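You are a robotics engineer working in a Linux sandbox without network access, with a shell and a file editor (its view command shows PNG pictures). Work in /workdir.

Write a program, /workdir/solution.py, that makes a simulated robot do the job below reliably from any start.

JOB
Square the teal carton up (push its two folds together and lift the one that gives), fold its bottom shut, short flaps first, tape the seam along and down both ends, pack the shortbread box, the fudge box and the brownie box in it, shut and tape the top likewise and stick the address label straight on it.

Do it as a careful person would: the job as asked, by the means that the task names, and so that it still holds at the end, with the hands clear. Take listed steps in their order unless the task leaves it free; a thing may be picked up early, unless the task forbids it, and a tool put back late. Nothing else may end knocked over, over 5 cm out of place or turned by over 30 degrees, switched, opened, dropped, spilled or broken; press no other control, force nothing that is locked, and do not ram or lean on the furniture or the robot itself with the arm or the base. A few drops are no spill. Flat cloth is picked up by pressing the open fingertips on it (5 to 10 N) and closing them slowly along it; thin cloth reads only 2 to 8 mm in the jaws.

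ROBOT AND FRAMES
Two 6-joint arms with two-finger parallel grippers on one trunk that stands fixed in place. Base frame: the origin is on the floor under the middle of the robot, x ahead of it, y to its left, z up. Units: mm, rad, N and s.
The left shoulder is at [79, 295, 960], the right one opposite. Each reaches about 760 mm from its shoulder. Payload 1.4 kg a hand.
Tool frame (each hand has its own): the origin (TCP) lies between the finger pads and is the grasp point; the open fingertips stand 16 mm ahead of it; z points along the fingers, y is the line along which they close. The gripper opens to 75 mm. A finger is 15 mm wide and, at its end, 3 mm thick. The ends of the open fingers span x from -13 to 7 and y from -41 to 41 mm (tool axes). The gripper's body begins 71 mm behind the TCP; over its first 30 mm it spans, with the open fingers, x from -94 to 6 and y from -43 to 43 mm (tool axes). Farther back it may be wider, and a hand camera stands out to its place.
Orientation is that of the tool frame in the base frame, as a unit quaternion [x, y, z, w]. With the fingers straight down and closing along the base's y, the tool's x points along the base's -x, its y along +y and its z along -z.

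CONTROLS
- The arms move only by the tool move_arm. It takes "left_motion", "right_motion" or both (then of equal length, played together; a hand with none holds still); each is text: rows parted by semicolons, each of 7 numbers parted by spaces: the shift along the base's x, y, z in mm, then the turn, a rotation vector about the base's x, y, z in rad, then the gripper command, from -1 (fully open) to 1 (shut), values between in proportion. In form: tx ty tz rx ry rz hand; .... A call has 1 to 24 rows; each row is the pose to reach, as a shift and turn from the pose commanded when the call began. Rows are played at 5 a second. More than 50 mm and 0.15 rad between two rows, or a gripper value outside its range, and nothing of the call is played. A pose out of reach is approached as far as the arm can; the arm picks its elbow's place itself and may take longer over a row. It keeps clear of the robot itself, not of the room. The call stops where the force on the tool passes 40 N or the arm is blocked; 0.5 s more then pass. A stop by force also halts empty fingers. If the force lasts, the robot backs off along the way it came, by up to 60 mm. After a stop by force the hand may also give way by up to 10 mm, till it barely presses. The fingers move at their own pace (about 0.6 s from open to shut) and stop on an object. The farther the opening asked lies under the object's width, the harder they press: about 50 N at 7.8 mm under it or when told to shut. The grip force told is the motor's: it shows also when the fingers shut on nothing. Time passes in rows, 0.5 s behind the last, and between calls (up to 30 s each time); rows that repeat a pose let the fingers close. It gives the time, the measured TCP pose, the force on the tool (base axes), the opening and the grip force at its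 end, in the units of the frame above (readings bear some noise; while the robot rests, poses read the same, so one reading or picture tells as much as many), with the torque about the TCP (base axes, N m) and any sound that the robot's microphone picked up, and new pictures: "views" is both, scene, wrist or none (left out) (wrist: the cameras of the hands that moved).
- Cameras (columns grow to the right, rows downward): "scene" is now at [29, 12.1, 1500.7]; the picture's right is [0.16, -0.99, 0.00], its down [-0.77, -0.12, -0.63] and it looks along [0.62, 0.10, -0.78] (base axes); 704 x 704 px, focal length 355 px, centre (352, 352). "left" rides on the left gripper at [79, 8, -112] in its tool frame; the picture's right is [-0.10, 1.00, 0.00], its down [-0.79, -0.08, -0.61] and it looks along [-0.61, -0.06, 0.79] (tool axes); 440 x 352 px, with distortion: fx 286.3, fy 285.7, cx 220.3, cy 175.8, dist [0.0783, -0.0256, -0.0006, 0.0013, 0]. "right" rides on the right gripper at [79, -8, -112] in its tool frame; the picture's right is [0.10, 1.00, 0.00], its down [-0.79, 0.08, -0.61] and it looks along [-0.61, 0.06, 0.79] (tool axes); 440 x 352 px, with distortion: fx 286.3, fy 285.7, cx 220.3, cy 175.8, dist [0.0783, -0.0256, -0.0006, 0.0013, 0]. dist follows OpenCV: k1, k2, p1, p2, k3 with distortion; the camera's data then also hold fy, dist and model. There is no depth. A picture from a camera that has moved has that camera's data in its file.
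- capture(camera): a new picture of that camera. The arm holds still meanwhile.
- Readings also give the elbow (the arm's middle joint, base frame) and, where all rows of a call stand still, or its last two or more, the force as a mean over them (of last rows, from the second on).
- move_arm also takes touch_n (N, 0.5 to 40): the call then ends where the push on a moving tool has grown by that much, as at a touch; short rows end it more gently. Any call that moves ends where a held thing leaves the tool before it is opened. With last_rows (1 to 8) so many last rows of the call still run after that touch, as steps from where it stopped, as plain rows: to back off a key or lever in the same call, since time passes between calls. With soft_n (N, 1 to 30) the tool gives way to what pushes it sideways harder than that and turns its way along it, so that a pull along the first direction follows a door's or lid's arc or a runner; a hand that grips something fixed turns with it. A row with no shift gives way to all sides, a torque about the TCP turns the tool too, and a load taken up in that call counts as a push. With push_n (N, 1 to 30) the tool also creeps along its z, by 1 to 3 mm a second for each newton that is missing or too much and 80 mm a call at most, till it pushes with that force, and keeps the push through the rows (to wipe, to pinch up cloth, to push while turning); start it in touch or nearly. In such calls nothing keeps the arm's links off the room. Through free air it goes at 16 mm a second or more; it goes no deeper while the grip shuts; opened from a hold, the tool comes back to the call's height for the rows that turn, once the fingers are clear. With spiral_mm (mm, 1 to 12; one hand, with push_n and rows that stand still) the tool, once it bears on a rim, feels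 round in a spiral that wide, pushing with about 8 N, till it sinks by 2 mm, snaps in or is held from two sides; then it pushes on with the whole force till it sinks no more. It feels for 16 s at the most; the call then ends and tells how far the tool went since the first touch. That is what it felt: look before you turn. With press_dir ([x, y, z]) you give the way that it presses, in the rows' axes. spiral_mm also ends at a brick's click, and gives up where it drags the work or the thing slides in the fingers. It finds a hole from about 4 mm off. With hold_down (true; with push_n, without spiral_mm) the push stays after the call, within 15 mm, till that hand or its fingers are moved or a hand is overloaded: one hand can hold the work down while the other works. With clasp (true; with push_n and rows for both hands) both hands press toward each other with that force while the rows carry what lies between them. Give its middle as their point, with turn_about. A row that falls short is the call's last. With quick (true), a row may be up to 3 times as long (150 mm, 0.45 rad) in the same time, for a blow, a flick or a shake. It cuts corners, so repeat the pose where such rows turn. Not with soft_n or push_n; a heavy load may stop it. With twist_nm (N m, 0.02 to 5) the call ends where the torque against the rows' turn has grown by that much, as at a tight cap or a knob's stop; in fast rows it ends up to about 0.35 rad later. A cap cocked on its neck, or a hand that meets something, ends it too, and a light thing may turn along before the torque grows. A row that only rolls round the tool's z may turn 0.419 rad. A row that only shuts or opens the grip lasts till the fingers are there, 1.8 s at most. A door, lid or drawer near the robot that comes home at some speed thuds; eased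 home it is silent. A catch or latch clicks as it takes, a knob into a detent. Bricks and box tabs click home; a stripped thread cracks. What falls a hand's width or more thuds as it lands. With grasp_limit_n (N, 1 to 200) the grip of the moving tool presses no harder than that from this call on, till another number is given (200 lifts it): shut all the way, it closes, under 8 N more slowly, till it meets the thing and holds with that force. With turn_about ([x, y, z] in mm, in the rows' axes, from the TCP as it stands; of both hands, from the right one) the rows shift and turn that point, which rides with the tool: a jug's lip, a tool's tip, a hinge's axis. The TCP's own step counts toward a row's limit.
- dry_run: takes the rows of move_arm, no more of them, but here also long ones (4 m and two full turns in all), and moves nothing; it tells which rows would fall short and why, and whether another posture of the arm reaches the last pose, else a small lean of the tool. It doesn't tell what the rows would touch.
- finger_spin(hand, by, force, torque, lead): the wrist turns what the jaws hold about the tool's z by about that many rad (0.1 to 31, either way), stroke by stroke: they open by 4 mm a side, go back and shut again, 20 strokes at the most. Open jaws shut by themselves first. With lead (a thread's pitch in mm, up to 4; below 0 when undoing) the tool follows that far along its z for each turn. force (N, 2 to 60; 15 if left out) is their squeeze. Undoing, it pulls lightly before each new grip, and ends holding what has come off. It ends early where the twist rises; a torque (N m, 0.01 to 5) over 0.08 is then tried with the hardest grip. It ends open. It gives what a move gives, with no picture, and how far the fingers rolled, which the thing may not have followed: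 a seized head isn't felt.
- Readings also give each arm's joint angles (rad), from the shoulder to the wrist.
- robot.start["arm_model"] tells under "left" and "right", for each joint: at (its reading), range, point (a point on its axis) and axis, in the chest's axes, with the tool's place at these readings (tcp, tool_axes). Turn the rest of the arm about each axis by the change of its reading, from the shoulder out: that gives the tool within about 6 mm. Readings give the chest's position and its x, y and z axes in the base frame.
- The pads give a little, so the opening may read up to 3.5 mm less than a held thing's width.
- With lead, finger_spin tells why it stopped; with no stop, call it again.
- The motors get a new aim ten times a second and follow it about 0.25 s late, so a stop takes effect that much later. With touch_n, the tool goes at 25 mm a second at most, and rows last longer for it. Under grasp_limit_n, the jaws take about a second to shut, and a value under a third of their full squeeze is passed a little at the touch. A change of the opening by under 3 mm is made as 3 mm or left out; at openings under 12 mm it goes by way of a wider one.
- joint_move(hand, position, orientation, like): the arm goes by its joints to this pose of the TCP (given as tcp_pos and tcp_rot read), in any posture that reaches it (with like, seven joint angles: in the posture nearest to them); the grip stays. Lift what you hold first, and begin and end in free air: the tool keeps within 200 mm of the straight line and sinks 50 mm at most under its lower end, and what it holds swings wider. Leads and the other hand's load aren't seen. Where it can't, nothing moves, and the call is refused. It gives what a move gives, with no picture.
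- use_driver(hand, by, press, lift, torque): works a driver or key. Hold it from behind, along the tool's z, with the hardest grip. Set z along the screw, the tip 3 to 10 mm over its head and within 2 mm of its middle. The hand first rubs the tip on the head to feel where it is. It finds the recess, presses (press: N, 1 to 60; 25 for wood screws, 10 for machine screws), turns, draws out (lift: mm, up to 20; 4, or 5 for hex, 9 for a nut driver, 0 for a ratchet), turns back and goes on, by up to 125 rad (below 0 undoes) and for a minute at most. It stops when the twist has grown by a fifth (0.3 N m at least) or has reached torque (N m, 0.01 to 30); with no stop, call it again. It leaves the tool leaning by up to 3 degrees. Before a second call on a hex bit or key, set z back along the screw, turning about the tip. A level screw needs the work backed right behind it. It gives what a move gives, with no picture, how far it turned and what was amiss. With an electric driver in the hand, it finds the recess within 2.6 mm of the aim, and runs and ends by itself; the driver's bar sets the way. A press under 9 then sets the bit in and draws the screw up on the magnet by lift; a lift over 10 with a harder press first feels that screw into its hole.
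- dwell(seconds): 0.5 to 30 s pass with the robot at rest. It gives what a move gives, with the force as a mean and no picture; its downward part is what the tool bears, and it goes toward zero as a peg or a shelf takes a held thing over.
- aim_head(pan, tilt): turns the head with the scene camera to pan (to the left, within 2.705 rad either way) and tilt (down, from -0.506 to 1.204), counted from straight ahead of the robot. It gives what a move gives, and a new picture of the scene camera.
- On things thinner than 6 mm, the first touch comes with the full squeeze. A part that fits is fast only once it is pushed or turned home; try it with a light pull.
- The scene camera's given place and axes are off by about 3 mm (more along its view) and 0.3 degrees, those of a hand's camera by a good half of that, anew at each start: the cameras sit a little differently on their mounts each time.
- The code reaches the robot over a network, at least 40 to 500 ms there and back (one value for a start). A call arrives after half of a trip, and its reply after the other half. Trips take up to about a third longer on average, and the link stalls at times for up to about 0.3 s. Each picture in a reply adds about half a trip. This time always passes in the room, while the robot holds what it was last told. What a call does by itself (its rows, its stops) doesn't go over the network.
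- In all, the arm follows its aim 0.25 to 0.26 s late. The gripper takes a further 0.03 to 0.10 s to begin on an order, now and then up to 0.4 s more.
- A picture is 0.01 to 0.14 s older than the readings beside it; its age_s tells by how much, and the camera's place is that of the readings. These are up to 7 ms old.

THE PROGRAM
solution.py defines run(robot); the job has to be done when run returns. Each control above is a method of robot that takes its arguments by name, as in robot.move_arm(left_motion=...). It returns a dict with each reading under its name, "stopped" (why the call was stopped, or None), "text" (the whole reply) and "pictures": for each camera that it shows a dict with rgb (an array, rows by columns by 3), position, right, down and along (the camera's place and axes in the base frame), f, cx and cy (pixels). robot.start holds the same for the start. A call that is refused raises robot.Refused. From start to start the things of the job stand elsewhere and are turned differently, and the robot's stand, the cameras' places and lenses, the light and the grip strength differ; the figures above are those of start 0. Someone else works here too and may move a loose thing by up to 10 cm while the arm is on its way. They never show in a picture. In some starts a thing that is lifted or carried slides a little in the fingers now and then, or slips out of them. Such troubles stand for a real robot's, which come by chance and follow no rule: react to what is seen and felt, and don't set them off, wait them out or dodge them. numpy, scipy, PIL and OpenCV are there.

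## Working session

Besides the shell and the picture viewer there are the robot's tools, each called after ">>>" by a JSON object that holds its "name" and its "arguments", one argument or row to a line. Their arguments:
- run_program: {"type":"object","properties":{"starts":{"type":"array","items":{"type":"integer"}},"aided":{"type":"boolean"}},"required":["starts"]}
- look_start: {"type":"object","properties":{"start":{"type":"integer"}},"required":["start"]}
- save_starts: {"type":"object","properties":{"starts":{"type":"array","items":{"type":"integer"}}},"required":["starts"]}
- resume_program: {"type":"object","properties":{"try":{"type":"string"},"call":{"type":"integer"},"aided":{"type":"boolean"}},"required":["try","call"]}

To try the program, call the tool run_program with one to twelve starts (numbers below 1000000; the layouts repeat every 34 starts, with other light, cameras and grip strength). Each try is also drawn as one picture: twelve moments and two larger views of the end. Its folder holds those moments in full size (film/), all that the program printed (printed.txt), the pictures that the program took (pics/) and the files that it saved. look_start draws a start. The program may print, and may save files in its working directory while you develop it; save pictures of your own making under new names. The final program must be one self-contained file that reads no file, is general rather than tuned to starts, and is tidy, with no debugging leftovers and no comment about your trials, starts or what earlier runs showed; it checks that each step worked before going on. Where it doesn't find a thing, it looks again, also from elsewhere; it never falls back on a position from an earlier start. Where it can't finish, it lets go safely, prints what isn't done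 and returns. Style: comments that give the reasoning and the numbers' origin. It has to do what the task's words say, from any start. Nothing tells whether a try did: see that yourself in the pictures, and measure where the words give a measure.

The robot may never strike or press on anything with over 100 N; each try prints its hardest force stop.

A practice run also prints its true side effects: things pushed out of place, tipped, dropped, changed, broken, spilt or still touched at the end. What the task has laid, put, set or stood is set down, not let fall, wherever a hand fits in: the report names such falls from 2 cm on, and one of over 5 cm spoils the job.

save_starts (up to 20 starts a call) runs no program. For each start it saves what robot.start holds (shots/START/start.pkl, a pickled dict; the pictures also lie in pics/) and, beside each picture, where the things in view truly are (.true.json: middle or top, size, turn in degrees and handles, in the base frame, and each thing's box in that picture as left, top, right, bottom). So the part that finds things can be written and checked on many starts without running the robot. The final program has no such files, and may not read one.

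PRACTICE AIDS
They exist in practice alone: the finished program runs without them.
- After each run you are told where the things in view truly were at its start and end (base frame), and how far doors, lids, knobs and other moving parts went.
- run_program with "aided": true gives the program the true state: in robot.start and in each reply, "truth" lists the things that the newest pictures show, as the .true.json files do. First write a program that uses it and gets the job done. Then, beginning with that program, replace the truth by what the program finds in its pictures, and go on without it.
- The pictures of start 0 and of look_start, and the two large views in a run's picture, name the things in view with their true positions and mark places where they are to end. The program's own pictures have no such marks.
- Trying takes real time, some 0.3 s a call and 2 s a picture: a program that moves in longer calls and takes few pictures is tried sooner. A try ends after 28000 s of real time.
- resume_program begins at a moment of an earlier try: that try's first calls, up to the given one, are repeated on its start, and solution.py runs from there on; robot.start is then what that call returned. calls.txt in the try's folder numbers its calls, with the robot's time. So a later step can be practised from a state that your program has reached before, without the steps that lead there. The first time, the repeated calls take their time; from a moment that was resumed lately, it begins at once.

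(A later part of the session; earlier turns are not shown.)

```bash
cd /workdir; cat v2/e_steps.py v2/g_pack.py
```

```text
# ------------------------------------------------------------ squaring up

def flap_hand(c, dip, skew, side):
    """The right hand pointing along the back wall's bottom flap when that is raised by dip.

    Its camera is on the right, unless the carton is turned so far left that the wrist can't roll there.
    """
    along = c.R @ vec(0, np.cos(dip), -np.sin(dip))
    return axes(along * np.cos(skew) - c.R[:, 0] * np.sin(skew), x=c.R[:, 0] * side)


def lower_finger(p, R, width, force=ZERO):
    """The key that puts the tip of the lower finger at p."""
    return Key(p + R[:, 1] * np.sign(R[2, 1]) * width / 2, R, width, force)


PRY_X = -75.0  # along the back wall's flap, from its middle: here the front wall's flap lies flat beneath it, 5 mm lower
GRIP_X, GRIP_REACH = -10.0, 25.0


def crease(c, x=GRIP_X):
    return c.at(*(c.rise + (x, -RIM['long'], CARD / 2)))


def raised(c, dip):
    """Unit vectors out along the back wall's bottom flap, and off its outer face."""
    return c.R @ vec(0, -np.cos(dip), np.sin(dip)), c.R @ vec(0, np.sin(dip), np.cos(dip))


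def flap_edge(c, angle, x=PRY_X):
    out, off = raised(c, angle)
    return crease(c, x) + FLAP * out - CARD / 2 * off


def flap_key(c, dip, skew, side, x=GRIP_X, reach=GRIP_REACH, width=0.0):
    return Key(crease(c, x) + reach * raised(c, dip)[0], flap_hand(c, dip, skew, side), width)


def pick_flap_keys(c, v, side):
    """The left hand holds the flat carton down; the right wedges the upper flap's edge up, bends it and takes it."""
    turn, dip, lift, skew, x, y = v
    z = heading(turn, dip)
    hold = Key(c.at(x, y, CARD), axes(z, y=cross(Z, z)), 75)
    R = flap_hand(c, lift, 0, side)
    right = [lower_finger(flap_edge(c, 0) + 12 * c.R[:, 1] + 60 * Z, R, PRY_WIDTH)]
    for angle, over in ((0, 6), (rad(27), 20)):
        right.append(lower_finger(flap_edge(c, angle) + over * R[:, 2], R, PRY_WIDTH, 6 * raised(c, lift)[1]))
    right += [flap_key(c, angle, 0, side, PRY_X, 55).but(torque=-LONG_NM * c.R[:, 0]) for angle in (lift, rad(60))]
    right += [flap_key(c, lift, 0, side, PRY_X, 55, 40), flap_key(c, lift, skew, side, reach=50, width=40), flap_key(c, lift, skew, side, width=16)]
    return {'left': [hold.but(60 * Z)] + [hold.but(force=-HOLD_N * Z - 2 * c.R[:, 1])] * 7, 'right': right}


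HOLD_N = 16.0
PRY_WIDTH = 36.0
LONG_NM = 0.4


def swing_stages(c, v):
    """The carton as the left fold is pushed toward the right one and that rises."""
    return [c.but(x=c.x + shift[0], y=c.y + shift[1], shear=shear) for shear in rad(np.arange(4, 105, 10))
            for shift in [c.R @ vec(v[5], v[6], 0) * np.clip(shear / rad(80) - 0.3, 0, 1)]]


def swing_keys(c, v, side):
    turn, dip0, dip1, lift, skew = v[:5]
    left, right = [], []
    for now in swing_stages(c, v):
        wall = c.R @ now.rise / SHORT
        push = (5 - 1.1 * now.shear) * cross(c.R[:, 1], wall)
        z = heading(turn, dip0 + (dip1 - dip0) * min(1, now.shear / rad(80)))
        left.append(Key(now.at(-LONG / 2, -20, 0) + 28 * wall - 5 * unit(push), axes(z, x=cross(z, Z)), 0, push))
        key = flap_key(now, lift, skew, side)
        right.append(key.but(force=-push, torque=cross(left[-1].p - key.p, -push) / 1000))
    return {'left': left, 'right': right}


def overbend_stages(c):
    return [c.but(shear=s) for s in np.linspace(c.shear, rad(135), 4)]


def overbend_keys(c, lift, skew, side):
    keys = []
    for now in overbend_stages(c):
        key, force = flap_key(now, lift, skew, side), -5 * Z - c.R[:, 0] * (now.shear < rad(125))
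        keys.append(key.but(force=force, torque=cross(now.at(-70, -RIM['long'], 0) - key.p, force) / 1000))
    return keys


def with_flap(c, dip):
    return c.but(flaps={**c.flaps, (BOTTOM, 'back'): -dip})


def plan_square(c, things):
    side = 1 if inverse('right', crease(c), flap_hand(c, rad(55), 0, 1))[1] > 0.15 else -1
    pick, m1 = best(lambda v: np.r_[rate(pick_flap_keys(c, v, side), things, table=False), 45 - v[5] / 3, 25 + v[4] / 4, 90 - 85 * v[2], 30 * v[1]],
                    [*rad([-65, 70, 45, 0]), 20, 10], [*rad([-110, 42, 35, -30]), -30, -20], [*rad([-20, 85, 55, 30]), 80, 45])

    def margins(v):
        v[4] = pick[3]
        stages = swing_stages(c, v)
        keys = {h: k[::2] for h, k in swing_keys(c, v, side).items()}
        bent = overbend_stages(stages[-1])
        walls = np.vstack([s.panels()[name].corners() for s in bent[1::2] for name in ('left', (TOP, 'left'), (BOTTOM, 'left'))])
        return np.r_[rate(keys, things, lambda i: [stages[2 * i].panels()[n] for n in ('left', (BOTTOM, 'left'), (BOTTOM, 'front'))], 35),
                     rate({'right': overbend_keys(stages[-1], *v[3:5], side)[1::2]}, things),
                     min(b.distance(walls).min() for b in things), v[5] - 25, 50 - abs(v[6]) / 2]
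    swing, m2 = best(margins, [*rad([-70, 70, 42, 35, 0]), 70, 0], [*rad([-100, 38, 28, 25, -35]), 0, 0], [*rad([-35, 85, 70, 50, 35]), 100, 40])
    return pick, swing, side, m1, m2


# ------------------------------------------------------------- standing up

def hanging(c, key):
    """Corners of a carton held by its flap, in the tool's axes."""
    return (np.vstack([b.corners() for b in c.blocks()]) - key.p) @ key.R


def stand_keys(c, key, to, dip, skew, side):
    """Half a turn of the wrist swings the carton from lying to hanging by its flap, with that end up."""
    flap = with_flap(to, 0.7 * dip).panels()[BOTTOM, 'back']
    along = -flap.R[:, 1]
    R = axes(along * np.cos(skew) - to.R[:, 0] * np.sin(skew), x=to.R[:, 0] * side)
    end = Key(flap.at(0, GRIP_REACH - FLAP / 2, 0) + GRIP_X * to.R[:, 0], R)
    corners = np.vstack([hanging(with_flap(c, dip), key), hanging(with_flap(c, dip - rad(25)), key)])
    q0, q1 = solve('right', [key, end])[0]
    keys = [key.but(25 * Z)]
    for part in np.linspace(0, 1, 9):
        R = forward('right', q0 + (q1 - q0) * part)[1]
        p = key.p + (end.p - key.p) * part
        p[2] = TABLE + 20 - (corners @ R[2]).min()
        keys.append(Key(p, R, 0, Z))
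    return keys + [end.but(force=-2 * Z)], corners


# ------------------------------------------------------------ turning over

CLASP = 6.0  # N; the carton weighs 1 N, and still swivels freely between two fingertips at this force
PIVOT = RIM['short'] - 12  # from the middle of a short wall toward the top: 23 mm past the centre of gravity


def clasp_key(c, hand, pivot, v):
    """A corner of the shut fingertips on the short wall on the hand's own side."""
    turn, dip, roll = v[:3] if hand == 'left' else v[3:]
    inward = SIDE[hand] * c.R[:, 0]
    z = heading(azimuth(inward) + turn, dip)
    R = axes(z, y=cross(Z, z)) @ spin(2, roll)
    return Key(pivot - (LONG / 2 + CARD) * inward + R @ (np.clip(inward @ R * 3, -1, 1) * (7, 3, 0)), R, 0, CLASP * inward)


def upend_keys(c, to, aside, v):
    """Lifted between two fingertips near its open rim, the carton swings round by its own weight.

    The pivot lies a little aside of the middle, so that it starts to swing, and in a known direction.
    """
    start, end = [now.middle + now.R @ vec(0, PIVOT, aside) for now in (c, to)]
    over = vec(*(start + end)[:2] / 2, TABLE + 145)
    paths = {}
    for hand in HANDS:
        keys = [clasp_key(now, hand, p, v) for now, p in ((c, start), (c, over), (to, end))]
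        first, last = [[k.but(-gap * unit(k.force), force=ZERO) for gap in (25, 0)] for k in keys[::2]]
        paths[hand] = first + [keys[0], keys[1].but(weight=0.5), keys[2]] + last[::-1]
    return paths


def plan_upend(c, to, aside, things, rounds=150):
    # The ends of the carton sweep discs about the pivot, which the hands keep off.
    def margins(_, v):
        keys = {h: [k[i] for i in (0, 2, 3, 4, 6)] for h, k in upend_keys(c, to, aside, v).items()}
        middles = (keys['left'][i].p / 2 + keys['right'][i].p / 2 for i in range(5))
        swept = [[Block(m, spin(2, c.yaw), (LONG + 2 * CARD, 260, 260))] for m in middles]
        slant = [abs(k[1].R[:, :2].T @ unit(k[1].force)).min() for k in keys.values()]
        return np.r_[rate(keys, things, swept.__getitem__, 30), 150 * min(slant)]
    firsts = [[0.3, 0.55, 0, -1.0, 0.65, roll] for roll in (0.4, 1.0, 1.6)]
    _, v, margin = best_of(margins, [(None, first, [-0.7, 0.4, -1.8, -1.4, 0.4, -1.8], [0.7, 1.0, 1.8, 0.3, 1.2, 1.8]) for first in firsts], rounds)
    return upend_keys(c, to, aside, v), margin, v


# ---------------------------------------------------------------- folding

def long_walls(c):
    """Of a standing carton, the wall toward the robot and the one away from it."""
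    return ('front', 'back') if c.turns == 1 else ('back', 'front')


def folded(c, walls, angle):
    return c.but(flaps={**c.flaps, **{(upper_end(c), wall): angle for wall in walls}})


def on_flap(c, wall, angle, reach, aside):
    """A point on the outer face of an upper flap that is folded by angle, and the face's normal."""
    flap = folded(c, [wall], angle).panels()[upper_end(c), wall]
    across = c.R[:, 0] if wall in ('front', 'back') else cross(Z, c.R[:, 0])
    return flap.at(0, reach - FLAP / 2, CARD / 2) + aside * across, flap.R[:, 2]


def grip_key(c, name, angle, reach, aside, skew, side):
    """The fingers on both faces of a flap that is folded by angle, pointing at its crease."""
    flap = c.but(flaps={**c.flaps, name: angle}).panels()[name]
    across, along = flap.R[:, 0], flap.R[:, 1]
    R = axes(across * np.sin(skew) - along * np.cos(skew), x=across * side)
    return Key(flap.at(aside, reach - FLAP / 2, 0), R)


def bend_keys(c, wall, v, side):
    """A flap is bent by turning the hand that grips it: that puts no sideways force on the light carton."""
    aside, skew, end = v
    name, short = (upper_end(c), wall), wall in HANDS
    keys = [grip_key(c, name, angle, 52, aside, skew, side) for angle in np.linspace(c.flaps[name], end, 6)]
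    hinge = unit(cross(*[c.but(flaps={**c.flaps, name: a}).panels()[name].R[:, 1] for a in (0, 1)]))
    rest = grip_key(c, name, 0.58 * end, 52, aside, skew, side)
    # Enough weight is put on the wall below for the crease's torque not to tip the carton.
    down, wall_top = -(2.5 if short else 5) * Z, c.panels()[wall].middle
    torque = (SHORT_NM if short else LONG_NM) * hinge
    return ([keys[0].but(-55 * keys[0].R[:, 2], width=40), keys[0].but(width=40), keys[0]]
            + [k.but(force=down, torque=torque + (not short) * cross(wall_top - k.p, down) / 1000) for k in keys[1:]]
            + [rest, rest.but(width=30), rest.but(-55 * rest.R[:, 2], width=30)])


def plan_bend(c, wall, things, rounds=80):
    others = [b for name, b in c.panels().items() if name != (upper_end(c), wall)]
    if wall in HANDS:
        ranges = [([-30 * skew, skew, rad(48)], [-30, -0.9, rad(42)], [30, 0.9, rad(60)]) for skew in (-0.6, 0, 0.6)]
    else:  # a long flap is taken by a corner, so that the hand stays beyond the carton's end
        ranges = [([81 * s, -skew * s, rad(76)], [81 * s, min(-0.7 * s, -1.6 * s), rad(73)], [81 * s, max(-0.7 * s, -1.6 * s), rad(77)])
                  for s in (1, -1) for skew in (0.9, 1.4)]

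    def margins(way, v):
        keys = bend_keys(c, wall, v, way[1])
        return np.r_[rate({way[0]: [keys[i] for i in (0, 1, 5, 7)]}, things, lambda i: others, 30), (v[2] - rad(25)) * 80]
    (hand, side), v, margin = best_of(margins, [((h, s), *r) for h in HANDS for s in (1, -1) for r in ranges], rounds)
    return hand, bend_keys(c, wall, v, side), margin, v


SHORT_NM = 0.25
LEVER = 55.0
OVERBENT = rad(142)  # a flap springs back to 0.6 of the angle at which it was held


def short_key(c, hand, angle, push, v, lever=LEVER):
    """A fingertip on the short flap on the hand's own side."""
    turn0, turn1, dip0, dip1, roll, aside = v[:6] if hand == 'left' else v[6:]
    inward, part = SIDE[hand] * c.R[:, 0], np.clip((angle - rad(30)) / (OVERBENT - rad(30)), 0, 1)
    p, normal = on_flap(c, hand, angle, lever, aside)
    z = heading(azimuth(inward) + SIDE[hand] * (turn0 + (turn1 - turn0) * part), dip0 + (dip1 - dip0) * part)
    R = axes(z, x=-inward) @ spin(2, SIDE[hand] * roll)
    # The flap trails the aim, and a push that leans toward the crease would slide the tip there.
    return Key(p + R @ (np.clip(normal @ R * 3, -1, 1) * (7, 3, 0)), R, 0, -push * on_flap(c, hand, angle - rad(18), lever, aside)[1])


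def short_state(c, hand, tip):
    """How far a short flap is folded if this fingertip lies on it, and how far from the crease that is."""
    inward = SIDE[hand] * c.R[:, 0]
    offset = tip - c.middle + (LONG + CARD) / 2 * inward - RIM['short'] * Z
    return np.arctan2(offset @ inward, offset[2]) + 5 / LEVER, np.hypot(offset @ inward, offset[2])


def plan_short(c, things, rounds=300):
    """Both short flaps are pushed in at once, so that the light carton stays where it is."""
    fixed = [b for name, b in c.panels().items() if name in HANDS or name in ((upper_end(c), 'front'), (upper_end(c), 'back'))]

    def margins(_, v):
        keys = {h: [short_key(c, h, a, SHORT_NM * 1000 / LEVER, v) for a in (rad(30), rad(70), rad(105), OVERBENT)] for h in HANDS}
        return rate(keys, things, lambda i: fixed, 15)
    low, high = [-0.5, -0.5, rad(35), rad(62), -0.5, -48] * 2, [1.2, 1.5, rad(70), rad(88), 1.7, 10] * 2
    firsts = [[0.3, 0.3, rad(48), rad(68), roll, -25 * roll] * 2 for roll in (0, 0.7, 1.4)]
    return best_of(margins, [(None, first, low, high) for first in firsts], rounds)[1:]


def drag_keys(c, to, wall, v, side):
    """A standing carton is drawn to another place by one of its upper flaps."""
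    name = upper_end(c), wall
    stages = [c.but(yaw=c.yaw + (to.yaw - c.yaw) * part).moved_to(c.middle + (to.middle - c.middle) * part) for part in np.linspace(0, 1, 5)]
    keys = [grip_key(now, name, c.flaps[name], 40, *v, side) for now in stages]
    first, last = keys[0].but(width=40), keys[-1].but(width=30)
    return [first.but(-65 * first.R[:, 2]), first, keys[0]] + [k.but(5 * Z) for k in keys] + [keys[-1], last, last.but(-65 * last.R[:, 2])], stages


def plan_drag(c, to, things, rounds=40):
    def margins(way, v):
        hand, wall, side = way
        keys, stages = drag_keys(c, to, wall, v, side)
        others = [[b for name, b in now.panels().items() if name != (upper_end(c), wall)] for now in stages[::4]]
        return rate({hand: [keys[i] for i in (0, 1, -2, -1)]}, things, lambda i: others[i // 2], 30)
    ways = [(h, w, s) for h in HANDS for w in WALLS for s in (1, -1) if abs(c.flaps[upper_end(c), w]) < rad(50)]
    (hand, wall, side), v, margin = best_of(margins, [(way, [0, 0], [-25, -0.7], [25, 0.7]) for way in ways], rounds)
    return hand, drag_keys(c, to, wall, v, side)[0], margin, v


# ----------------------------------------------------------------- packing

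SLOTS = {'shortbread box': (28, 39, rad(14)), 'fudge box': (47, -24, 0), 'brownie box': (52, -24, 0)}
GRIP_DEPTH = 14.0  # fingertips under a box's top: any deeper and the wrist would come between the flaps


def box_key(box, way, along, pitch, width=0.0, depth=None):
    """The jaws across a box, so far from its middle; way says toward which end the camera points."""
    ahead, up = way * box.R[:, 0], box.R[:, 2]
    R = axes(ahead * np.sin(pitch) - up * np.cos(pitch), x=ahead)
    return Key(box.middle + along * ahead + (box.size[2] / 2 - (depth or box.size[2] - 13)) * up, R, width)


def box_held(box, key):
    """Balls that cover a box in the hand."""
    points = [box.at(x, y, 0) for x in np.linspace(-1, 1, 4) * (box.size[0] / 2 - 12) for y in (-12, 12)]
    return np.column_stack([(points - key.p) @ key.R, np.full(8, box.size[2] / 2)])


def slot(c, name, end):
    """A box's place in the carton. All lie flat, since the short flaps are bent down to 38 mm over the floor.

    The fingers thicken by 16 degrees, so the first box is leant to get it near the far wall.
    """
    along, across, lean = SLOTS[name]
    length, size = c.R[:, 0], vec(BOXES[name])
    middle = c.middle + end * along * length + across * cross(Z, length)
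    middle[2] = TABLE + 2 * CARD + size[2] / 2 + 25 * lean + 1
    return Block(middle, spin(2, c.yaw) @ spin(0, lean), size)


def pack_keys(c, name, end, out, pitch):
    """Down between the flaps, the fingertips so far out from the carton's middle toward the camera's side."""
    place, length, width = slot(c, name, end), c.R[:, 0], cross(Z, c.R[:, 0])
    key = pack_grip(place, name, end, out, pitch, 0)
    lengthwise, across = [((c.middle - place.middle) @ a) * a for a in (length, width)]
    entry = from_vector(rad(16) * length) @ spin(2, c.yaw) @ place.R.T @ key.R  # the wrist can't point straight down so high
    return [key.but(178 * Z + 0.4 * lengthwise + 0.7 * across, R=entry), key.but(120 * Z + 0.1 * lengthwise + 0.6 * across),
            key.but(85 * Z + 0.5 * across), key.but(50 * Z), key]


def pack_grip(box, name, way, out, pitch, width=75.0):
    return box_key(box, way, out - SLOTS[name][0], pitch, width, GRIP_DEPTH)


def plan_pack(c, box, name, ends, things):
    def margins(way, v):
        grip = pack_grip(box, name, way[0], *v)
        return np.r_[rate({'right': [grip, grip.but(45 * Z)]}, things + c.blocks()),
                     rate({'right': pack_keys(c, name, way[1], *v)[::2]}, things), 40 - abs(v[0] - 40)]
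    return best_of(margins, [((take, end), [40, 0.27], [36, 0.22], [50, 0.36]) for take in (1, -1) for end in ends], 25)


def pick_key(box, way, along, pitch, skew, lean):
    """A far box is taken askew; it turns into the jaws as they shut."""
    key = box_key(box, way, along, pitch, 75)
    return key.but(R=spin(2, skew) @ from_vector(lean * box.R[:, 0]) @ key.R)


def plan_pick(hand, box, things):
    """The best grip on a box, as nearly square as reach allows."""
    def margins(way, v):
        grip = pick_key(box, way, *v)
        return np.r_[rate({hand: [grip, grip.but(35 * Z)]}, things, spare=60), 45 - 15 * abs(v[1]), 45 - 2 * abs(v[0] - 12 * v[1])]
    for skew, lean in ((0, 0), (0.2, 0), (0.38, 0.08)):
        choices = [(way, [12 * pitch, pitch, s, t], [-18, -0.87, -skew, -lean], [18, 0.7, skew, lean])
                   for way in (1, -1) for pitch in (-0.8, -0.3, 0.3, 0.7) for s in {-skew, skew} for t in {-lean, lean}]
        plan = best_of(margins, choices, 40, 2)
        if plan[2].min() > 15:
            break
    return plan


def plan_spot(box, name, hand, grip, things, corner, keep_clear):
    """Where to put a box down, if possible so that the right hand can take it from there for packing."""
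    spots = [Block((x, y, box.middle[2]), spin(2, yaw), box.size) for x in np.arange(corner[0] + 40, 600, 20)
             for y in np.arange(corner[1], 330, 20) for yaw in rad(np.arange(0, 360, 20))]
    outline = vec([[spot.at(x, y, 0) for x in np.linspace(-0.5, 0.5, 4) * box.size[0] for y in (-26, 26)] for spot in spots])
    room = np.min([b.distance(outline).min(1) - 8 for b in things + keep_clear] + [outline[..., 0].min(1) - corner[0] + 10], 0)
    spots, room = [s for s, r in zip(spots, room) if r > 0], room[room > 0]
    puts = [box_key(spot, *grip, 75) for spot in spots]
    takes = [[pack_grip(spot, name, way, 40, 0.25) for spot in spots] for way in (1, -1)]

    def reach(hand, keys):
        return 100 * np.minimum(solve(hand, keys)[2], solve(hand, [k.but(45 * Z) for k in keys])[2])

    def worth(put, take):
        return np.minimum(put, 25) + 5 * np.minimum(put - 8, 0) + np.clip(take, -60, 25)

    def closely(i):
        put = rate({hand: [puts[i], puts[i].but(45 * Z)]}, things, spare=60).min()
        take = max(rate({'right': [keys[i], keys[i].but(45 * Z)]}, things).min() for keys in takes)
        return worth(min(room[i], put), take)
    rough = worth(np.minimum(room, reach(hand, puts)), np.maximum(*[reach('right', keys) for keys in takes])) + 0.02 * np.minimum(room, 80)
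    i = max(np.argsort(-rough)[:80], key=closely)
    return spots[i], closely(i)


def plan_relay(box, name, things, corner, keep_clear):
    """Hand, grip and new place for a box; None if neither hand gets hold of it."""
    plans = []
    for hand in HANDS:
        way, v, margin = plan_pick(hand, box, things)
        if margin.min() > 0:
            spot, worth = plan_spot(box, name, hand, (way, *v[:2]), things, corner, keep_clear)
            plans.append((worth + 2 * min(margin.min(), 20), hand, way, v, spot))
    return max(plans, key=lambda plan: plan[0], default=None)
```

```bash
cd /workdir; for s in 11 8; do echo == $s; grep -v "^[0-9]*   fit" runs/076_start$s/log.txt | cut -c1-150 | tail -42; done; ls runs/076_start11 | head -50 | tr '\n' ' '
```

```text
== 11
0 ===== 0 look the table over 0.0
26   carton 12 1.00 340,-146 y-81 t0 s2 f0,0,0,0 true 340,-146 y-81 t0 s2 f0,0,0,0
26 calib 335,-145 y-82 t0 s2 f0,0,0,0 true 340,-146 y-82 t0 s2 f0,0,0,0 100,74,100,97,97,100,69,100,100 [-0.   0.9 -1.1] [ 0.1  0.3  0.6  1.9  1.1 -0.
29 locate label 498,216,9 true 509,215,815,9
34 locate shortbread box 323,251,-18 true 334,248,759,162,0
39 locate fudge box 316,120,-28 true 319,116,756,-28,0
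43 locate brownie box 552,42,88 true 558,38,758,-93,0
47 locate tape gun 402,-384,0 true 400,-380,769,1
71   carton 12 1.00 336,-145 y-81 t0 s2 f0,0,0,0 true 340,-146 y-81 t0 s2 f0,0,0,0
71 calib 332,-145 y-81 t0 s2 f0,0,0,0 true 340,-146 y-81 t0 s2 f0,0,0,0 100,98,100,99,97,100,100,100,100,100,98,100,100,100,100,96,100 [ 0.1  1.4 -1.4
71 ===== 1 make room 182.1
71 RELAY fudge box
71    plan_relay (84, 'left', -1, [0.02, -0.05, 0.0, 0.0], '278,156,756')
73 again left fudge box 309,118,-27 true 319,116,756,-28,0
75   hold fudge box 47.0
76   hold fudge box 47.0
78   hold fudge box 47.0
80 again left fudge box 280,156,-41 true 291,155,756,-41,0
80 RELAY brownie box
80    plan_relay (11, 'right', -1, [-6.52, -0.7, -0.38, -0.08], '378,156,758')
84 again right brownie box 551,43,87 true 558,38,758,-93,0
86   hold brownie box 52.6
87   hold brownie box 52.6
89   hold brownie box 51.8
91 again right brownie box 379,159,4 true 385,154,758,-178,0
91 SLIDE_FLAT
93   carton 12 1.00 334,-146 y-81 t0 s2 f0,0,0,0 true 340,-146 y-82 t0 s2 f0,0,0,0
98   carton 30 1.00 437,-105 y-87 t0 s2 f0,0,0,0 true 445,-106 y-87 t0 s2 f0,0,0,0
98 SLIDE_FLAT
100   carton 12 0.96 438,-106 y-87 t0 s2 f0,0,0,0 true 445,-106 y-87 t0 s2 f0,0,0,0
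104   carton 30 0.99 444,-100 y-87 t0 s2 f0,0,0,0 true 452,-101 y-87 t0 s2 f0,0,0,0
104 ===== 2 square the carton up 274.1
104    plan_square ('58,43,34,58,23,84,27,31,20,16,37', '67,28,51,23,110,62,67,57,44,78,42,80,69,146,99,34,75,50')
107   carton 12 0.91 443,-102 y-88 t0 s2 f0,0,0,0 true 452,-101 y-88 t0 s2 f0,0,0,0
107 TAKE_FLAP
119   hold flap 5.0
123   hold flap 9.8
123 PRINT TROUBLE Trouble('the flap is not in the jaws') [('square', 1913), ('take_flap', 1904), ('hold', 1676)]
123 PRINT 1:71 2:104
== 8
127   hold shortbread box 49.3
129 again left shortbread box 428,101,-20 true 425,105,759,161,0
129 RELAY brownie box
129    plan_relay None
129 DRAW_NEARER brownie box
132 again right brownie box 710,-133,-91 true 710,-120,758,-90,0
138 locate brownie box 709,-131,-91 true 710,-120,758,-90,0
138 RELAY brownie box
138    plan_relay None
138 DRAW_NEARER brownie box
140 again right brownie box 708,-130,-90 true 710,-120,758,-90,0
141    ! stopped in row 15 (right hand): the force on the tool passed its limit at 40 N (the readings are from after the stop); the commanded pose is 
141 PRINT trying again: stopped in row 15 (right hand): the force on the tool passed its limit at 40 N (the readings are from after the stop); the com
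141 LET_GO
146 locate brownie box 710,-131,-91 true 710,-120,758,-90,0
146 RELAY brownie box
146    plan_relay None
146 DRAW_NEARER brownie box
148 again right brownie box 707,-130,-91 true 710,-120,758,-90,0
154 locate brownie box 710,-132,-91 true 710,-120,758,-90,0
154 RELAY brownie box
154    plan_relay None
154 DRAW_NEARER brownie box
156 again right brownie box 711,-129,-90 true 710,-120,758,-90,0
162 locate brownie box 711,-132,-91 true 710,-120,758,-90,0
162 RELAY brownie box
162    plan_relay None
162 DRAW_NEARER brownie box
164 again right brownie box 700,-129,-91 true 710,-120,758,-90,0
170 locate brownie box 710,-131,-91 true 710,-120,758,-90,0
170 RELAY brownie box
170    plan_relay None
170 DRAW_NEARER brownie box
172 again right brownie box 711,-129,-90 true 710,-120,758,-90,0
178 locate brownie box 712,-131,-90 true 711,-120,758,-90,0
178 RELAY brownie box
178    plan_relay None
178 DRAW_NEARER brownie box
180 again right brownie box 707,-130,-90 true 711,-120,758,-90,0
186 locate brownie box 711,-132,-91 true 711,-120,758,-90,0
186 PRINT TROUBLE Trouble('there is no room for the carton') [('make_room', 1861)]
186 PRINT 1:76
calls.txt film film.png log.txt look_0003.pkl look_0005.pkl look_0007.pkl look_0010.pkl look_0013.pkl look_0017.pkl look_0019.pkl look_0022.pkl look_0024.pkl look_0026.pkl look_0027.pkl look_0029.pkl look_0031.pkl look_0034.pkl look_0037.pkl look_0039.pkl look_0041.pkl look_0043.pkl look_0045.pkl look_0047.pkl look_0050.pkl look_0052.pkl look_0055.pkl look_0057.pkl look_0061.pkl look_0063.pkl look_0066.pkl look_0069.pkl look_0071.pkl look_0073.pkl look_0080.pkl look_0084.pkl look_0091.pkl look_0093.pkl look_0098.pkl look_0100.pkl look_0104.pkl look_0107.pkl mark_1.pkl mark_2.pkl pics printed.txt solution.py 
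```

```bash
cd /workdir; sed -n 1,195p v2/a_geo.py | grep -n "def \|^[A-Z_]* =" | cut -c1-170; cat tmp/vlib.py; cat tmp/sweep.py | head -80
```

```text
15:ZERO = np.zeros(3)
17:HANDS = ('left', 'right')
18:SIDE = {'left': 1, 'right': -1}
19:TABLE = 740.0  # height of the table top
28:def vec(*v):
32:def norm(v):
36:def unit(v):
40:def cross(u, v):
44:def wrap(angle, period=2 * np.pi):
48:def spin(axis, angle):
59:def from_vector(v):
63:def to_vector(R):
67:def axes(z, x=None, y=None):
74:def heading(azimuth, dip=0.0):
78:def azimuth(v):
85:    def __init__(self, middle, R, size):
88:    def distance(self, points):
92:    def at(self, *local):
95:    def corners(self):
99:    def placed(self, origin, R):
107:RANGE = vec([[-2.58, 3.01], [-1.535, 2.059], [0.035, 3.054], [-1.535, 1.535], [-1.535, 1.535], [-2.059, 2.059]])
109:TOOL = vec([[0, 0, 1], [0, 1, 0], [-1, 0, 0]])  # tool axes in the last link's
110:TIP = vec(44, 0, 182.3)  # fingertips from the wrist, in tool axes
111:AHEAD = 16.0  # fingertips ahead of the TCP
114:def shoulder(hand):
118:def links(hand, q):
133:def forward(hand, q):
137:def inverse(hand, p, R):
156:def jacobian(hand, q):
165:def hand_shape():
178:HAND_BALLS = hand_shape()
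179:FORE_BALLS = vec([[245, 0, 60, 50], [185, 0, 60, 42], [125, 0, 55, 42], [65, 0, 40, 48], [0, 0, 10, 58]])
180:PITCH_BALLS = vec([[81, 0, 72, 33], [51, 0, 70, 32], [74, 0, 45, 32], [66, 0, 2, 33], [24, 0, 30, 33]])
181:RADII = np.r_[HAND_BALLS[:, 3], FORE_BALLS[:, 3], PITCH_BALLS[:, 3]]
183:BEHIND = np.r_[-HAND_BALLS[:, 2], np.full(10, 200.0)]
186:def arm_balls(hand, q, width):
194:def arm_gap(left, right):
exec(open('/workdir/tmp/lib2.py').read()); exec(open('/workdir/v2/x_dev.py').read())
def load(d):
    D=pickle.load(open(d+'/data.pkl','rb'))
    for e in D: e['pic']['rgb']=cv2.imdecode(e['pic']['rgb'],1); e['T']={t['name']:t for t in e['truth'] or []}
    return D
def given(p): return vec(p['position']),axes(vec(p['along']),x=vec(p['right']))
def draw(v,parts,reach=3,sc=2,box=None):
    im=cv2.resize(np.uint8(np.clip(v.rgb*np.where(v.hidden[...,None],0.5,1),0,255))[...,::-1].copy(),None,fx=sc,fy=sc,interpolation=cv2.INTER_CUBIC)
    o,l,n,px,f=v.edges(parts,reach); h=v.pixels(places(parts,o,l)); P=lambda p: tuple(np.int32((p+0.5)*sc*16-8).tolist())
    for a,b,g in zip(h,px,f):
        if g: cv2.line(im,P(a),P(b),(0,255,255),1,16,4)
        cv2.circle(im,P(a),16,(255,0,255) if g else (0,0,255),-1,16,4)
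    return im if box is None else im[int(box[1]*sc):int(box[3]*sc),int(box[0]*sc):int(box[2]*sc)]
def sheet(ims,cols,out='/workdir/tmp/s.png'):
    H=max(i.shape[0] for i in ims);W=max(i.shape[1] for i in ims); ims=[cv2.copyMakeBorder(i,0,H-i.shape[0],0,W-i.shape[1],0) for i in ims]
    while len(ims)%cols: ims.append(ims[0]*0)
    cv2.imwrite(out,np.vstack([np.hstack(ims[i:i+cols]) for i in range(0,len(ims),cols)]))
class Replay:
    "arms stand-in for a saved picture"
    def __init__(s): s.zero={h:np.zeros(6) for h in HANDS}; s.robot=s
    def capture(s,camera): return {'pictures':{camera:s.e['pic']}}
    def note(s,r): return r
    def read_joints(s,h): return s.e['q'][h]
    def joints(s,h): return s.e['q'][h]+s.zero[h]
    def opening(s,h): return s.e['w'][h]
def see(eyes,e): eyes.arms.e=e; return eyes.look(e['cam'])
def calib(d,verbose=True):
    D=load(d); eyes=Eyes(Replay()); E=[e for e in D if e['tag'] in('first','cal')]; V=[see(eyes,e) for e in E]; c0=true_flat(D); t=time.time()
    c,sh=eyes.calibrate(V,find_flat(V[0])[0])
    if verbose: print(d[-7:],'%.1fs'%(time.time()-t),vec(c.x-c0.x,c.y-c0.y,np.degrees(c.yaw-c0.yaw)),I(sh*100),*[e[:3].round(1) for e in eyes.error.values()],'\n   ',*[np.degrees(eyes.arms.zero[h]) for h in HANDS])
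    return D,eyes,V,c

def true_flat(D):
    P={}
    for e in D:
        for n,t in e['T'].items():
            w=n.split()
            if not n.startswith('teal carton') or 'centre' not in t: continue
            if n.endswith('flap'): P[(TOP if w[3]=='top' else BOTTOM),w[2]]=t['centre']
            elif n.endswith('wall'): P[w[2]]=t['centre']
            elif n=='teal carton': P['front']=t['centre']
    def res(v):
        B=Carton(*v).panels(); return np.ravel([B[k].middle[:2]-p[:2] for k,p in P.items()])
    r=least_squares(res,[400,-100,-1.5]); assert r.fun.std()<1,r.fun
    return Carton(*r.x)
def drawres(v,parts,reach=3,sc=1.2,mag=6):
    im=cv2.resize(np.uint8(np.clip(v.rgb,0,255))[:280,:,::-1].copy(),None,fx=sc,fy=sc,interpolation=cv2.INTER_CUBIC)
    o,l,n,px,f=v.edges(parts,reach); h=v.pixels(places(parts,o,l)); P=lambda p: tuple(np.int32((p+0.5)*sc*16-8).tolist())
    for a,b,g in zip(h,px,f):
        if g: cv2.line(im,P(a),P(a+(b-a)*mag),(0,0,255),1,16,4)
        else: cv2.circle(im,P(a),16,(255,0,0),-1,16,4)
    return im
def find_flat(view): return [flat_at(*find(view,'carton',table_edge(view))[0][0])]
def shot(n):
    s=pickle.load(open('/workdir/shots/%d/start.pkl'%n,'rb')); a=Arms.__new__(Arms); a.reading=s
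    e=dict(tag='start',cam='scene',pic=s['pictures']['scene'],q={h:a.read_joints(h) for h in HANDS},w={h:75 for h in HANDS},T=LAY[n%34]); return e
def true_xy(T,name):
    if name in BOXES and name in T: return vec(*T[name]['centre'][:2],rad(T[name]['yaw'])),np.pi
    if name=='label' and 'address label' in T: t=T['address label']; return vec(*t['centre'][:2],rad(t['yaw']+90)),2*np.pi
    if name=='tape gun' and 'red tape gun' in T: t=T['red tape gun']; G=spin(2,rad(t['yaw'])); return vec(*(vec(t['centre'])+G@(GUN_CENTRE-vec(-141,46,0)))[:2],rad(t['yaw'])),2*np.pi
    if name=='tray' and 'swirl lollipop' in T: p=T['swirl lollipop']['centre']; return vec(p[0]+62,p[1],0),np.pi
    return None,None
RUNS=['075_start24','075_start39','075_start48','075_start65','074_start24','074_start45','074_start9']
def dataset(d):
    import os
    D=load('runs/'+d); eyes=Eyes(Replay()); f='/workdir/tmp/cal_%s.pkl'%d
    if not os.path.exists(f):
        D,eyes,V,c=calib('runs/'+d,0); pickle.dump((eyes.error,eyes.arms.zero),open(f,'wb'))
    eyes.error,eyes.arms.zero=pickle.load(open(f,'rb'))
    T={}
    for e in D[::-1]: T.update(e['T'])
    out=[]
    for e in D: T={**T,**e['T']}; out.append((e,see(eyes,e),T))
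    return out
"""planning-only run of the Job on the layouts: perfect arms, believed = true"""
import sys,traceback
exec(open('/workdir/tmp/lib2.py').read())
class Fake:
    def __init__(s,n):
        s.start=pickle.load(open(f'/workdir/shots/{n}/start.pkl','rb')); s.t=0
        s.P={h:(vec(s.start[h+'_tcp_pos']),Rotation.from_quat(s.start[h+'_tcp_rot']).as_matrix(),-1) for h in SIDE}
    def rep(s):
        r={'stopped':None,'text':'heard snap'}
        for h,(p,R,g) in s.P.items():
            q,_=inverse(h,p+16*R[:,2],R); k=SIDE[h]
            if s.arms and s.arms.pending.get(h) is not None: q=s.arms.pending[h]
            r.update({h+'_tcp_pos':p,h+'_tcp_rot':Rotation.from_matrix(R).as_quat(),h+'_grip_width':37.5*(1-g),h+'_joint angles':[-k*q[0],q[1],0,q[2],q[3],k*q[4]+np.pi/2,-k*q[5]]})
        return r
    arms=None
    def move_arm(s,**kw):
        for h in SIDE:
            if h+'_motion' in kw:
                rows=kw[h+'_motion'].split(';'); v=vec([float(x) for x in rows[-1].split()]); p,R,g=s.P[h]; s.P[h]=(p+v[:3],from_vector(v[3:6])@R,v[6])
        s.t+=0.8+len(rows)/5
        return s.rep()
    def __getattr__(s,k): return lambda **kw:s.rep()
_play=Arms.play
def play(s,rows,o): s.pending={**getattr(s,'pending',{}),**{h:solve(h,[r[-1][3]])[0][0] for h,r in rows.items()}}; s.robot.arms=s; _play(s,rows,o)
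Arms.play=play
LOG=[]
def spy(name,pick):
    f=globals()[name]
    def g(*a,**k):
        r=f(*a,**k); m=pick(r,a)
        if m is not None: LOG.append((name[5:9],m))
        return r
    globals()[name]=g
mn=lambda m:int(np.min(m))
spy('plan_square',lambda r,a:min(mn(r[3]),mn(r[4]))); spy('plan_bend',lambda r,a:mn(r[2])); spy('plan_short',lambda r,a:mn(r[1])); spy('plan_upend',lambda r,a:mn(r[1])); spy('plan_steady',lambda r,a:mn(r[1]))
spy('plan_pack',lambda r,a:mn(r[2])); spy('plan_press',lambda r,a:mn(r[2])); spy('plan_label',lambda r,a:mn(r[2])); spy('plan_pivot',lambda r,a:mn(r[1]))
spy('plan_relay',lambda r,a:r and '%s%s>%s:%d'%(a[1][0],r[1][0].upper(),I(r[4].middle[:2]),r[0]))
class Dry(Job):
    def setup(s,n):
        C,B=layout(n); T=LAY[n]; s.edge=T['swirl lollipop']['centre'][0]-158; s.c=C; yn=T['swirl lollipop']['centre'][1]-463; yn=yn-60*(yn%50!=45)
        s.true={k:vec(*B[k].middle[:2],azimuth(B[k].R[:,0])) for k in BOXES}; t=T['address label']; s.true['label']=vec(*t['centre'][:2],rad(t['yaw']+90))
        rng=np.random.default_rng(n); s.true['tape gun']=vec(s.edge+220,min(yn-373+rng.uniform(-15,15),C.y-365),rad(5+rng.uniform(-12,12))); s.places['tray']=vec(s.edge+220,yn+463,0); s.yn=yn
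    def find_flat(s): travel(s.arms,[UNKNOWN],**REST)
    def calibrate(s,v,blocks,near):
        for h in HANDS:
            for k in calibration_keys(h,s.c,blocks,near) if FULL else []: s.reach(blocks,**{h:k})
    def locate(s,name):
        p=s.places.pop(name,None); p=s.true[name] if p is None else p
        s.park(blocks=[UNKNOWN])
        if FULL: s.look_at(*p[:2],200+1.2*LOOKS[name][3])
        s.places[name]=p
    def draw_nearer(s,name): Job.draw_nearer(s,name); s.places[name]=s.places[name]-(38,0,0)
    def look_again(s,*a): pass
    def carton_unmoved(s): pass
    def hold(s,*a): pass
    def see_grip(s): pass
    def see_carton(s,*st):
        st=st or [s.c]; s.park(blocks=[b for c in st for b in c.blocks()]); s.c=st[0]
    def take_flap(s,c,keys,lift): s.arms.move(**{h:k[1:] for h,k in keys.items()})
    def attempt(s,step,*a,**k): return step(*a)
Eyes.look=lambda s,c='scene':None
find=lambda *a:[]; fit_carton=lambda v,c,*a:(c,1)
args=sys.argv[1:]; FULL='full' in args; upto=int(([a[2:] for a in args if a.startswith('to')]+[99])[0])
for n in [int(a) for a in args if a.isdigit()]:
    LOG.clear(); job=Dry(Fake(n)); job.setup(n); t=time.time(); end='ok'
    try:
        for i,(name,step) in enumerate(job.steps()[:upto]): step(); LOG.append(('|',''))
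    except Trouble as e: end='FAIL %s %s'%(e,[(f.name,f.lineno) for f in traceback.extract_tb(e.__traceback__)][1:-1])
    print(n,'e%d y%d'%(job.edge,job.yn),I(job.station[:2]),' '.join('%s%s'%(a if a!='rela' else '',b) for a,b in LOG if a=='|' or not isinstance(b,int) or b<12 or a=='pres'),end,'%ds/%ds'%(job.arms.robot.t,time.time()-t),flush=True)
```

```bash
cd /workdir; ls runs/076_start11/film runs/076_start11/pics | tr '\n' ' ' | cut -c1-1500; sed -n 104,126p runs/076_start11/calls.txt | cut -c1-260; cat tmp/crop.py; grep -n "deeper\|def take_flap\|def pry" -n v2_old/*.py | head
```

```text
runs/076_start11/film: 00_0s.png 01_17s.png 02_40s.png 03_71s.png 04_87s.png 05_108s.png 06_124s.png 07_161s.png 08_206s.png 09_258s.png 10_274s.png 11_320s.png  runs/076_start11/pics: 000_left.json 000_left.png 000_right.json 000_right.png 000_scene.json 000_scene.png 001_scene.json 001_scene.png 003_scene.json 003_scene.png 006_left.json 006_left.png 009_left.json 009_left.png 013_left.json 013_left.png 017_left.json 017_left.png 023_right.json 023_right.png 025_right.json 025_right.png 029_right.json 029_right.png 032_right.json 032_right.png 034_scene.json 034_scene.png 035_scene.json 035_scene.png 037_left.json 037_left.png 040_scene.json 040_scene.png 044_left.json 044_left.png 048_scene.json 048_scene.png 050_right.json 050_right.png 053_scene.json 053_scene.png 055_left.json 055_left.png 058_scene.json 058_scene.png 060_right.json 060_right.png 064_left.json 064_left.png 067_left.json 067_left.png 071_left.json 071_left.png 073_left.json 073_left.png 078_right.json 078_right.png 081_right.json 081_right.png 084_right.json 084_right.png 088_right.json 088_right.png 090_scene.json 090_scene.png 093_left.json 093_left.png 101_left.json 101_left.png 106_right.json 106_right.png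 114_right.json 114_right.png 116_scene.json 116_scene.png 122_scene.json 122_scene.png 124_scene.json 124_scene.png 128_scene.json 128_scene.png 131_scene.json 131_scene.png 149_scene.json 149_scene.png 
104 274.2 s capture
105 287.1 s move_arm
106 288.2 s move_arm
107 288.3 s capture
108 290.0 s move_arm
109 292.2 s move_arm
110 294.2 s move_arm
111 295.8 s move_arm
112 297.0 s move_arm
113 298.0 s move_arm
114 299.0 s move_arm
115 300.0 s move_arm
116 301.0 s move_arm
117 301.9 s move_arm
118 302.9 s move_arm
119 306.3 s move_arm
120 308.1 s move_arm
121 311.7 s dwell
122 314.3 s move_arm
123 318.1 s move_arm
124 320.2 s aim_head
import sys,cv2,numpy as np,glob
# crop.py run x0 y0 w h scale cols ids...
run=glob.glob('/workdir/runs/%s_*'%sys.argv[1])[0] if '_' not in sys.argv[1] else '/workdir/runs/'+sys.argv[1]; x,y,w,h=map(int,sys.argv[2:6]); sc=float(sys.argv[6]); cols=int(sys.argv[7]); ims=[]
fs=sorted(glob.glob(run+'/pics/*_scene.png')); ids=sys.argv[8:]
if len(ids)==1 and ':' in ids[0]: fs=eval('fs[%s]'%ids[0])
else: fs=[fs[int(i)] for i in ids]
for f in fs:
    im=cv2.resize(cv2.imread(f)[y:y+h,x:x+w],None,fx=sc,fy=sc,interpolation=cv2.INTER_CUBIC); im=(255*(im/255.)**0.7).astype('uint8')
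    cv2.putText(im,f.split('/')[-1][:-10],(4,16),0,0.55,(0,255,255),2); ims.append(im)
while len(ims)%cols: ims.append(ims[0]*0)
cv2.imwrite('/workdir/tmp/s.png',np.vstack([np.hstack(ims[i:i+cols]) for i in range(0,len(ims),cols)]))
v2_old/g_pack.py:6:GRIP_DEPTH = 14.0  # fingertips under a box's top: any deeper and the wrist would come between the flaps
```

View /workdir/runs/076_start11/film.png

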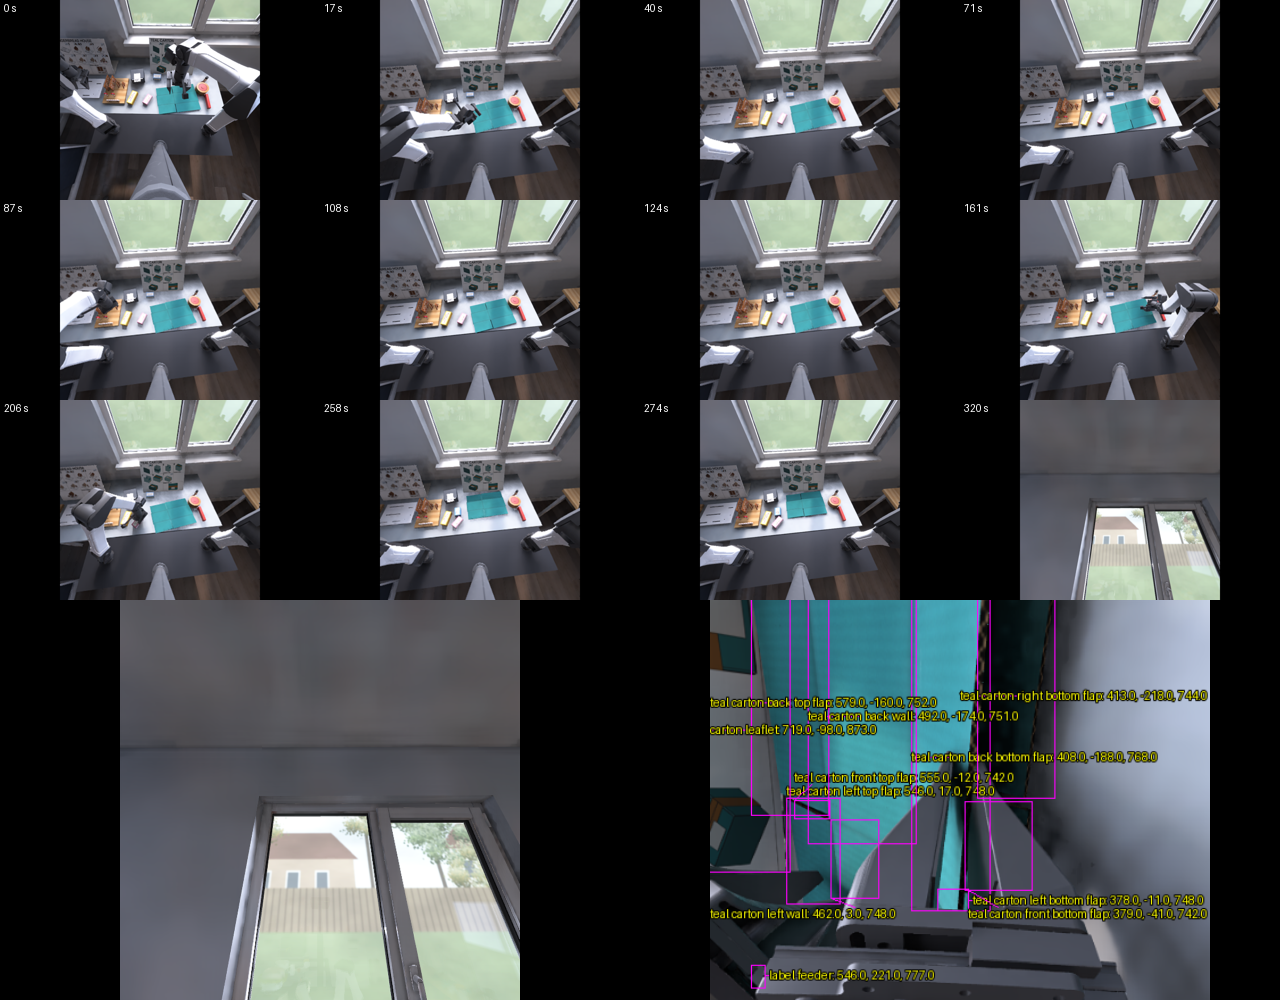

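```bash
cd /workdir; grep -v "^[0-9]*   fit" runs/076_start8/log.txt | cut -c1-130 | head -42; grep -n "fit\|locate" runs/076_start13/log.txt | head -12; grep -n -B2 -A14 "def nearer\|def draw\|def pull" v2/y2.py v2/y1.py v2/r*.py | head -60
```

```text
0 ===== 0 look the table over 0.0
27   carton 12 0.97 523,-234 y-90 t0 s2 f0,0,0,0 true 523,-234 y-90 t0 s2 f0,0,0,0
27 calib 521,-239 y-91 t0 s2 f0,0,0,0 true 521,-239 y-91 t0 s2 f0,0,0,0 100,100,100,100,100,99,100,100,91 [ 0.8  0.1 -0.4] [-1.  -
31 locate label 644,87,-1 true 643,95,815,0
36 locate shortbread box 404,84,-73 true 404,90,759,107,0
41 locate fudge box 536,6,-5 true 537,12,756,176,0
46 locate brownie box 713,-131,-90 true 710,-120,758,-90,0
50 locate tape gun 564,-540,3 true 560,-528,769,5
76   carton 12 0.97 522,-238 y-90 t0 s2 f0,0,0,0 true 525,-230 y-90 t0 s2 f0,0,0,0
76 calib 522,-238 y-91 t0 s2 f0,0,0,0 true 524,-230 y-91 t0 s2 f0,0,0,0 100,100,100,100,100,98,100,100,91,100,97,97,100,100,100,99
76 ===== 1 make room 205.9
76 RELAY fudge box
76    plan_relay (77, 'right', -1, [-6.38, -0.58, 0.0, 0.0], '404,-480,756')
78 again right fudge box 525,5,-5 true 537,12,756,176,0
80   hold fudge box 46.8
81   hold fudge box 46.8
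83   hold fudge box 46.8
85 again right fudge box 419,-478,0 true 423,-468,756,-179,0
85 SLIDE_FLAT
87   carton 12 0.95 522,-238 y-90 t0 s2 f0,0,0,0 true 525,-230 y-90 t0 s2 f0,0,0,0
91   carton 30 0.99 491,-214 y-90 t0 s2 f0,0,0,0 true 494,-207 y-90 t0 s2 f0,0,0,0
91 SLIDE_FLAT
93   carton 12 0.98 491,-215 y-90 t0 s2 f0,0,0,0 true 494,-207 y-90 t0 s2 f0,0,0,0
97   carton 30 0.99 490,-214 y-90 t0 s2 f0,0,0,0 true 494,-206 y-90 t0 s2 f0,0,0,0
97 SLIDE_FLAT
99   carton 12 0.98 490,-214 y-90 t0 s2 f0,0,0,0 true 493,-206 y-90 t0 s2 f0,0,0,0
103   carton 30 0.99 489,-213 y-90 t0 s2 f0,0,0,0 true 492,-206 y-90 t0 s2 f0,0,0,0
103 SLIDE_FLAT
105   carton 12 0.98 489,-214 y-90 t0 s2 f0,0,0,0 true 492,-206 y-90 t0 s2 f0,0,0,0
109   carton 30 0.99 488,-213 y-90 t0 s2 f0,0,0,0 true 492,-205 y-90 t0 s2 f0,0,0,0
109 RELAY shortbread box
109    plan_relay (77, 'left', -1, [-0.52, -0.1, 0.0, 0.0], '424,100,759')
112 again left shortbread box 404,86,-74 true 404,90,759,107,0
114   hold shortbread box 49.3
115    ! stopped in row 4 (left hand): the held thing left the tool; the commanded pose is now the measured one
115 PRINT trying again: stopped in row 4 (left hand): the held thing left the tool; the commanded pose is now the measured one
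115 LET_GO
120 locate shortbread box 401,86,-73 true 400,91,759,107,0
120 RELAY shortbread box
120    plan_relay (77, 'left', -1, [-3.13, -0.1, 0.0, 0.0], '424,100,759')
122 again left shortbread box 401,89,-74 true 400,91,759,107,0
124   hold shortbread box 49.3
4:31   fit left 30 485,49,0 0.43 0.82
5:33   fit left 30 509,79,0 0.51 0.88
6:35   fit left 30 484,49,0 0.53 0.82
7:37   fit left 30 509,79,0 0.33 0.90
8:39   fit left 30 483,49,0 0.52 0.83
9:41   fit left 30 509,79,0 0.47 0.89
10:43   fit left 30 483,48,0 0.47 0.83
11:45   fit left 30 510,79,1 0.48 0.89
12:47   fit left 30 484,49,0 0.50 0.83
13:49   fit left 30 509,79,0 0.42 0.89
14:51   fit left 30 485,49,0 0.57 0.81
15:53   fit left 30 510,79,0 0.37 0.90
```

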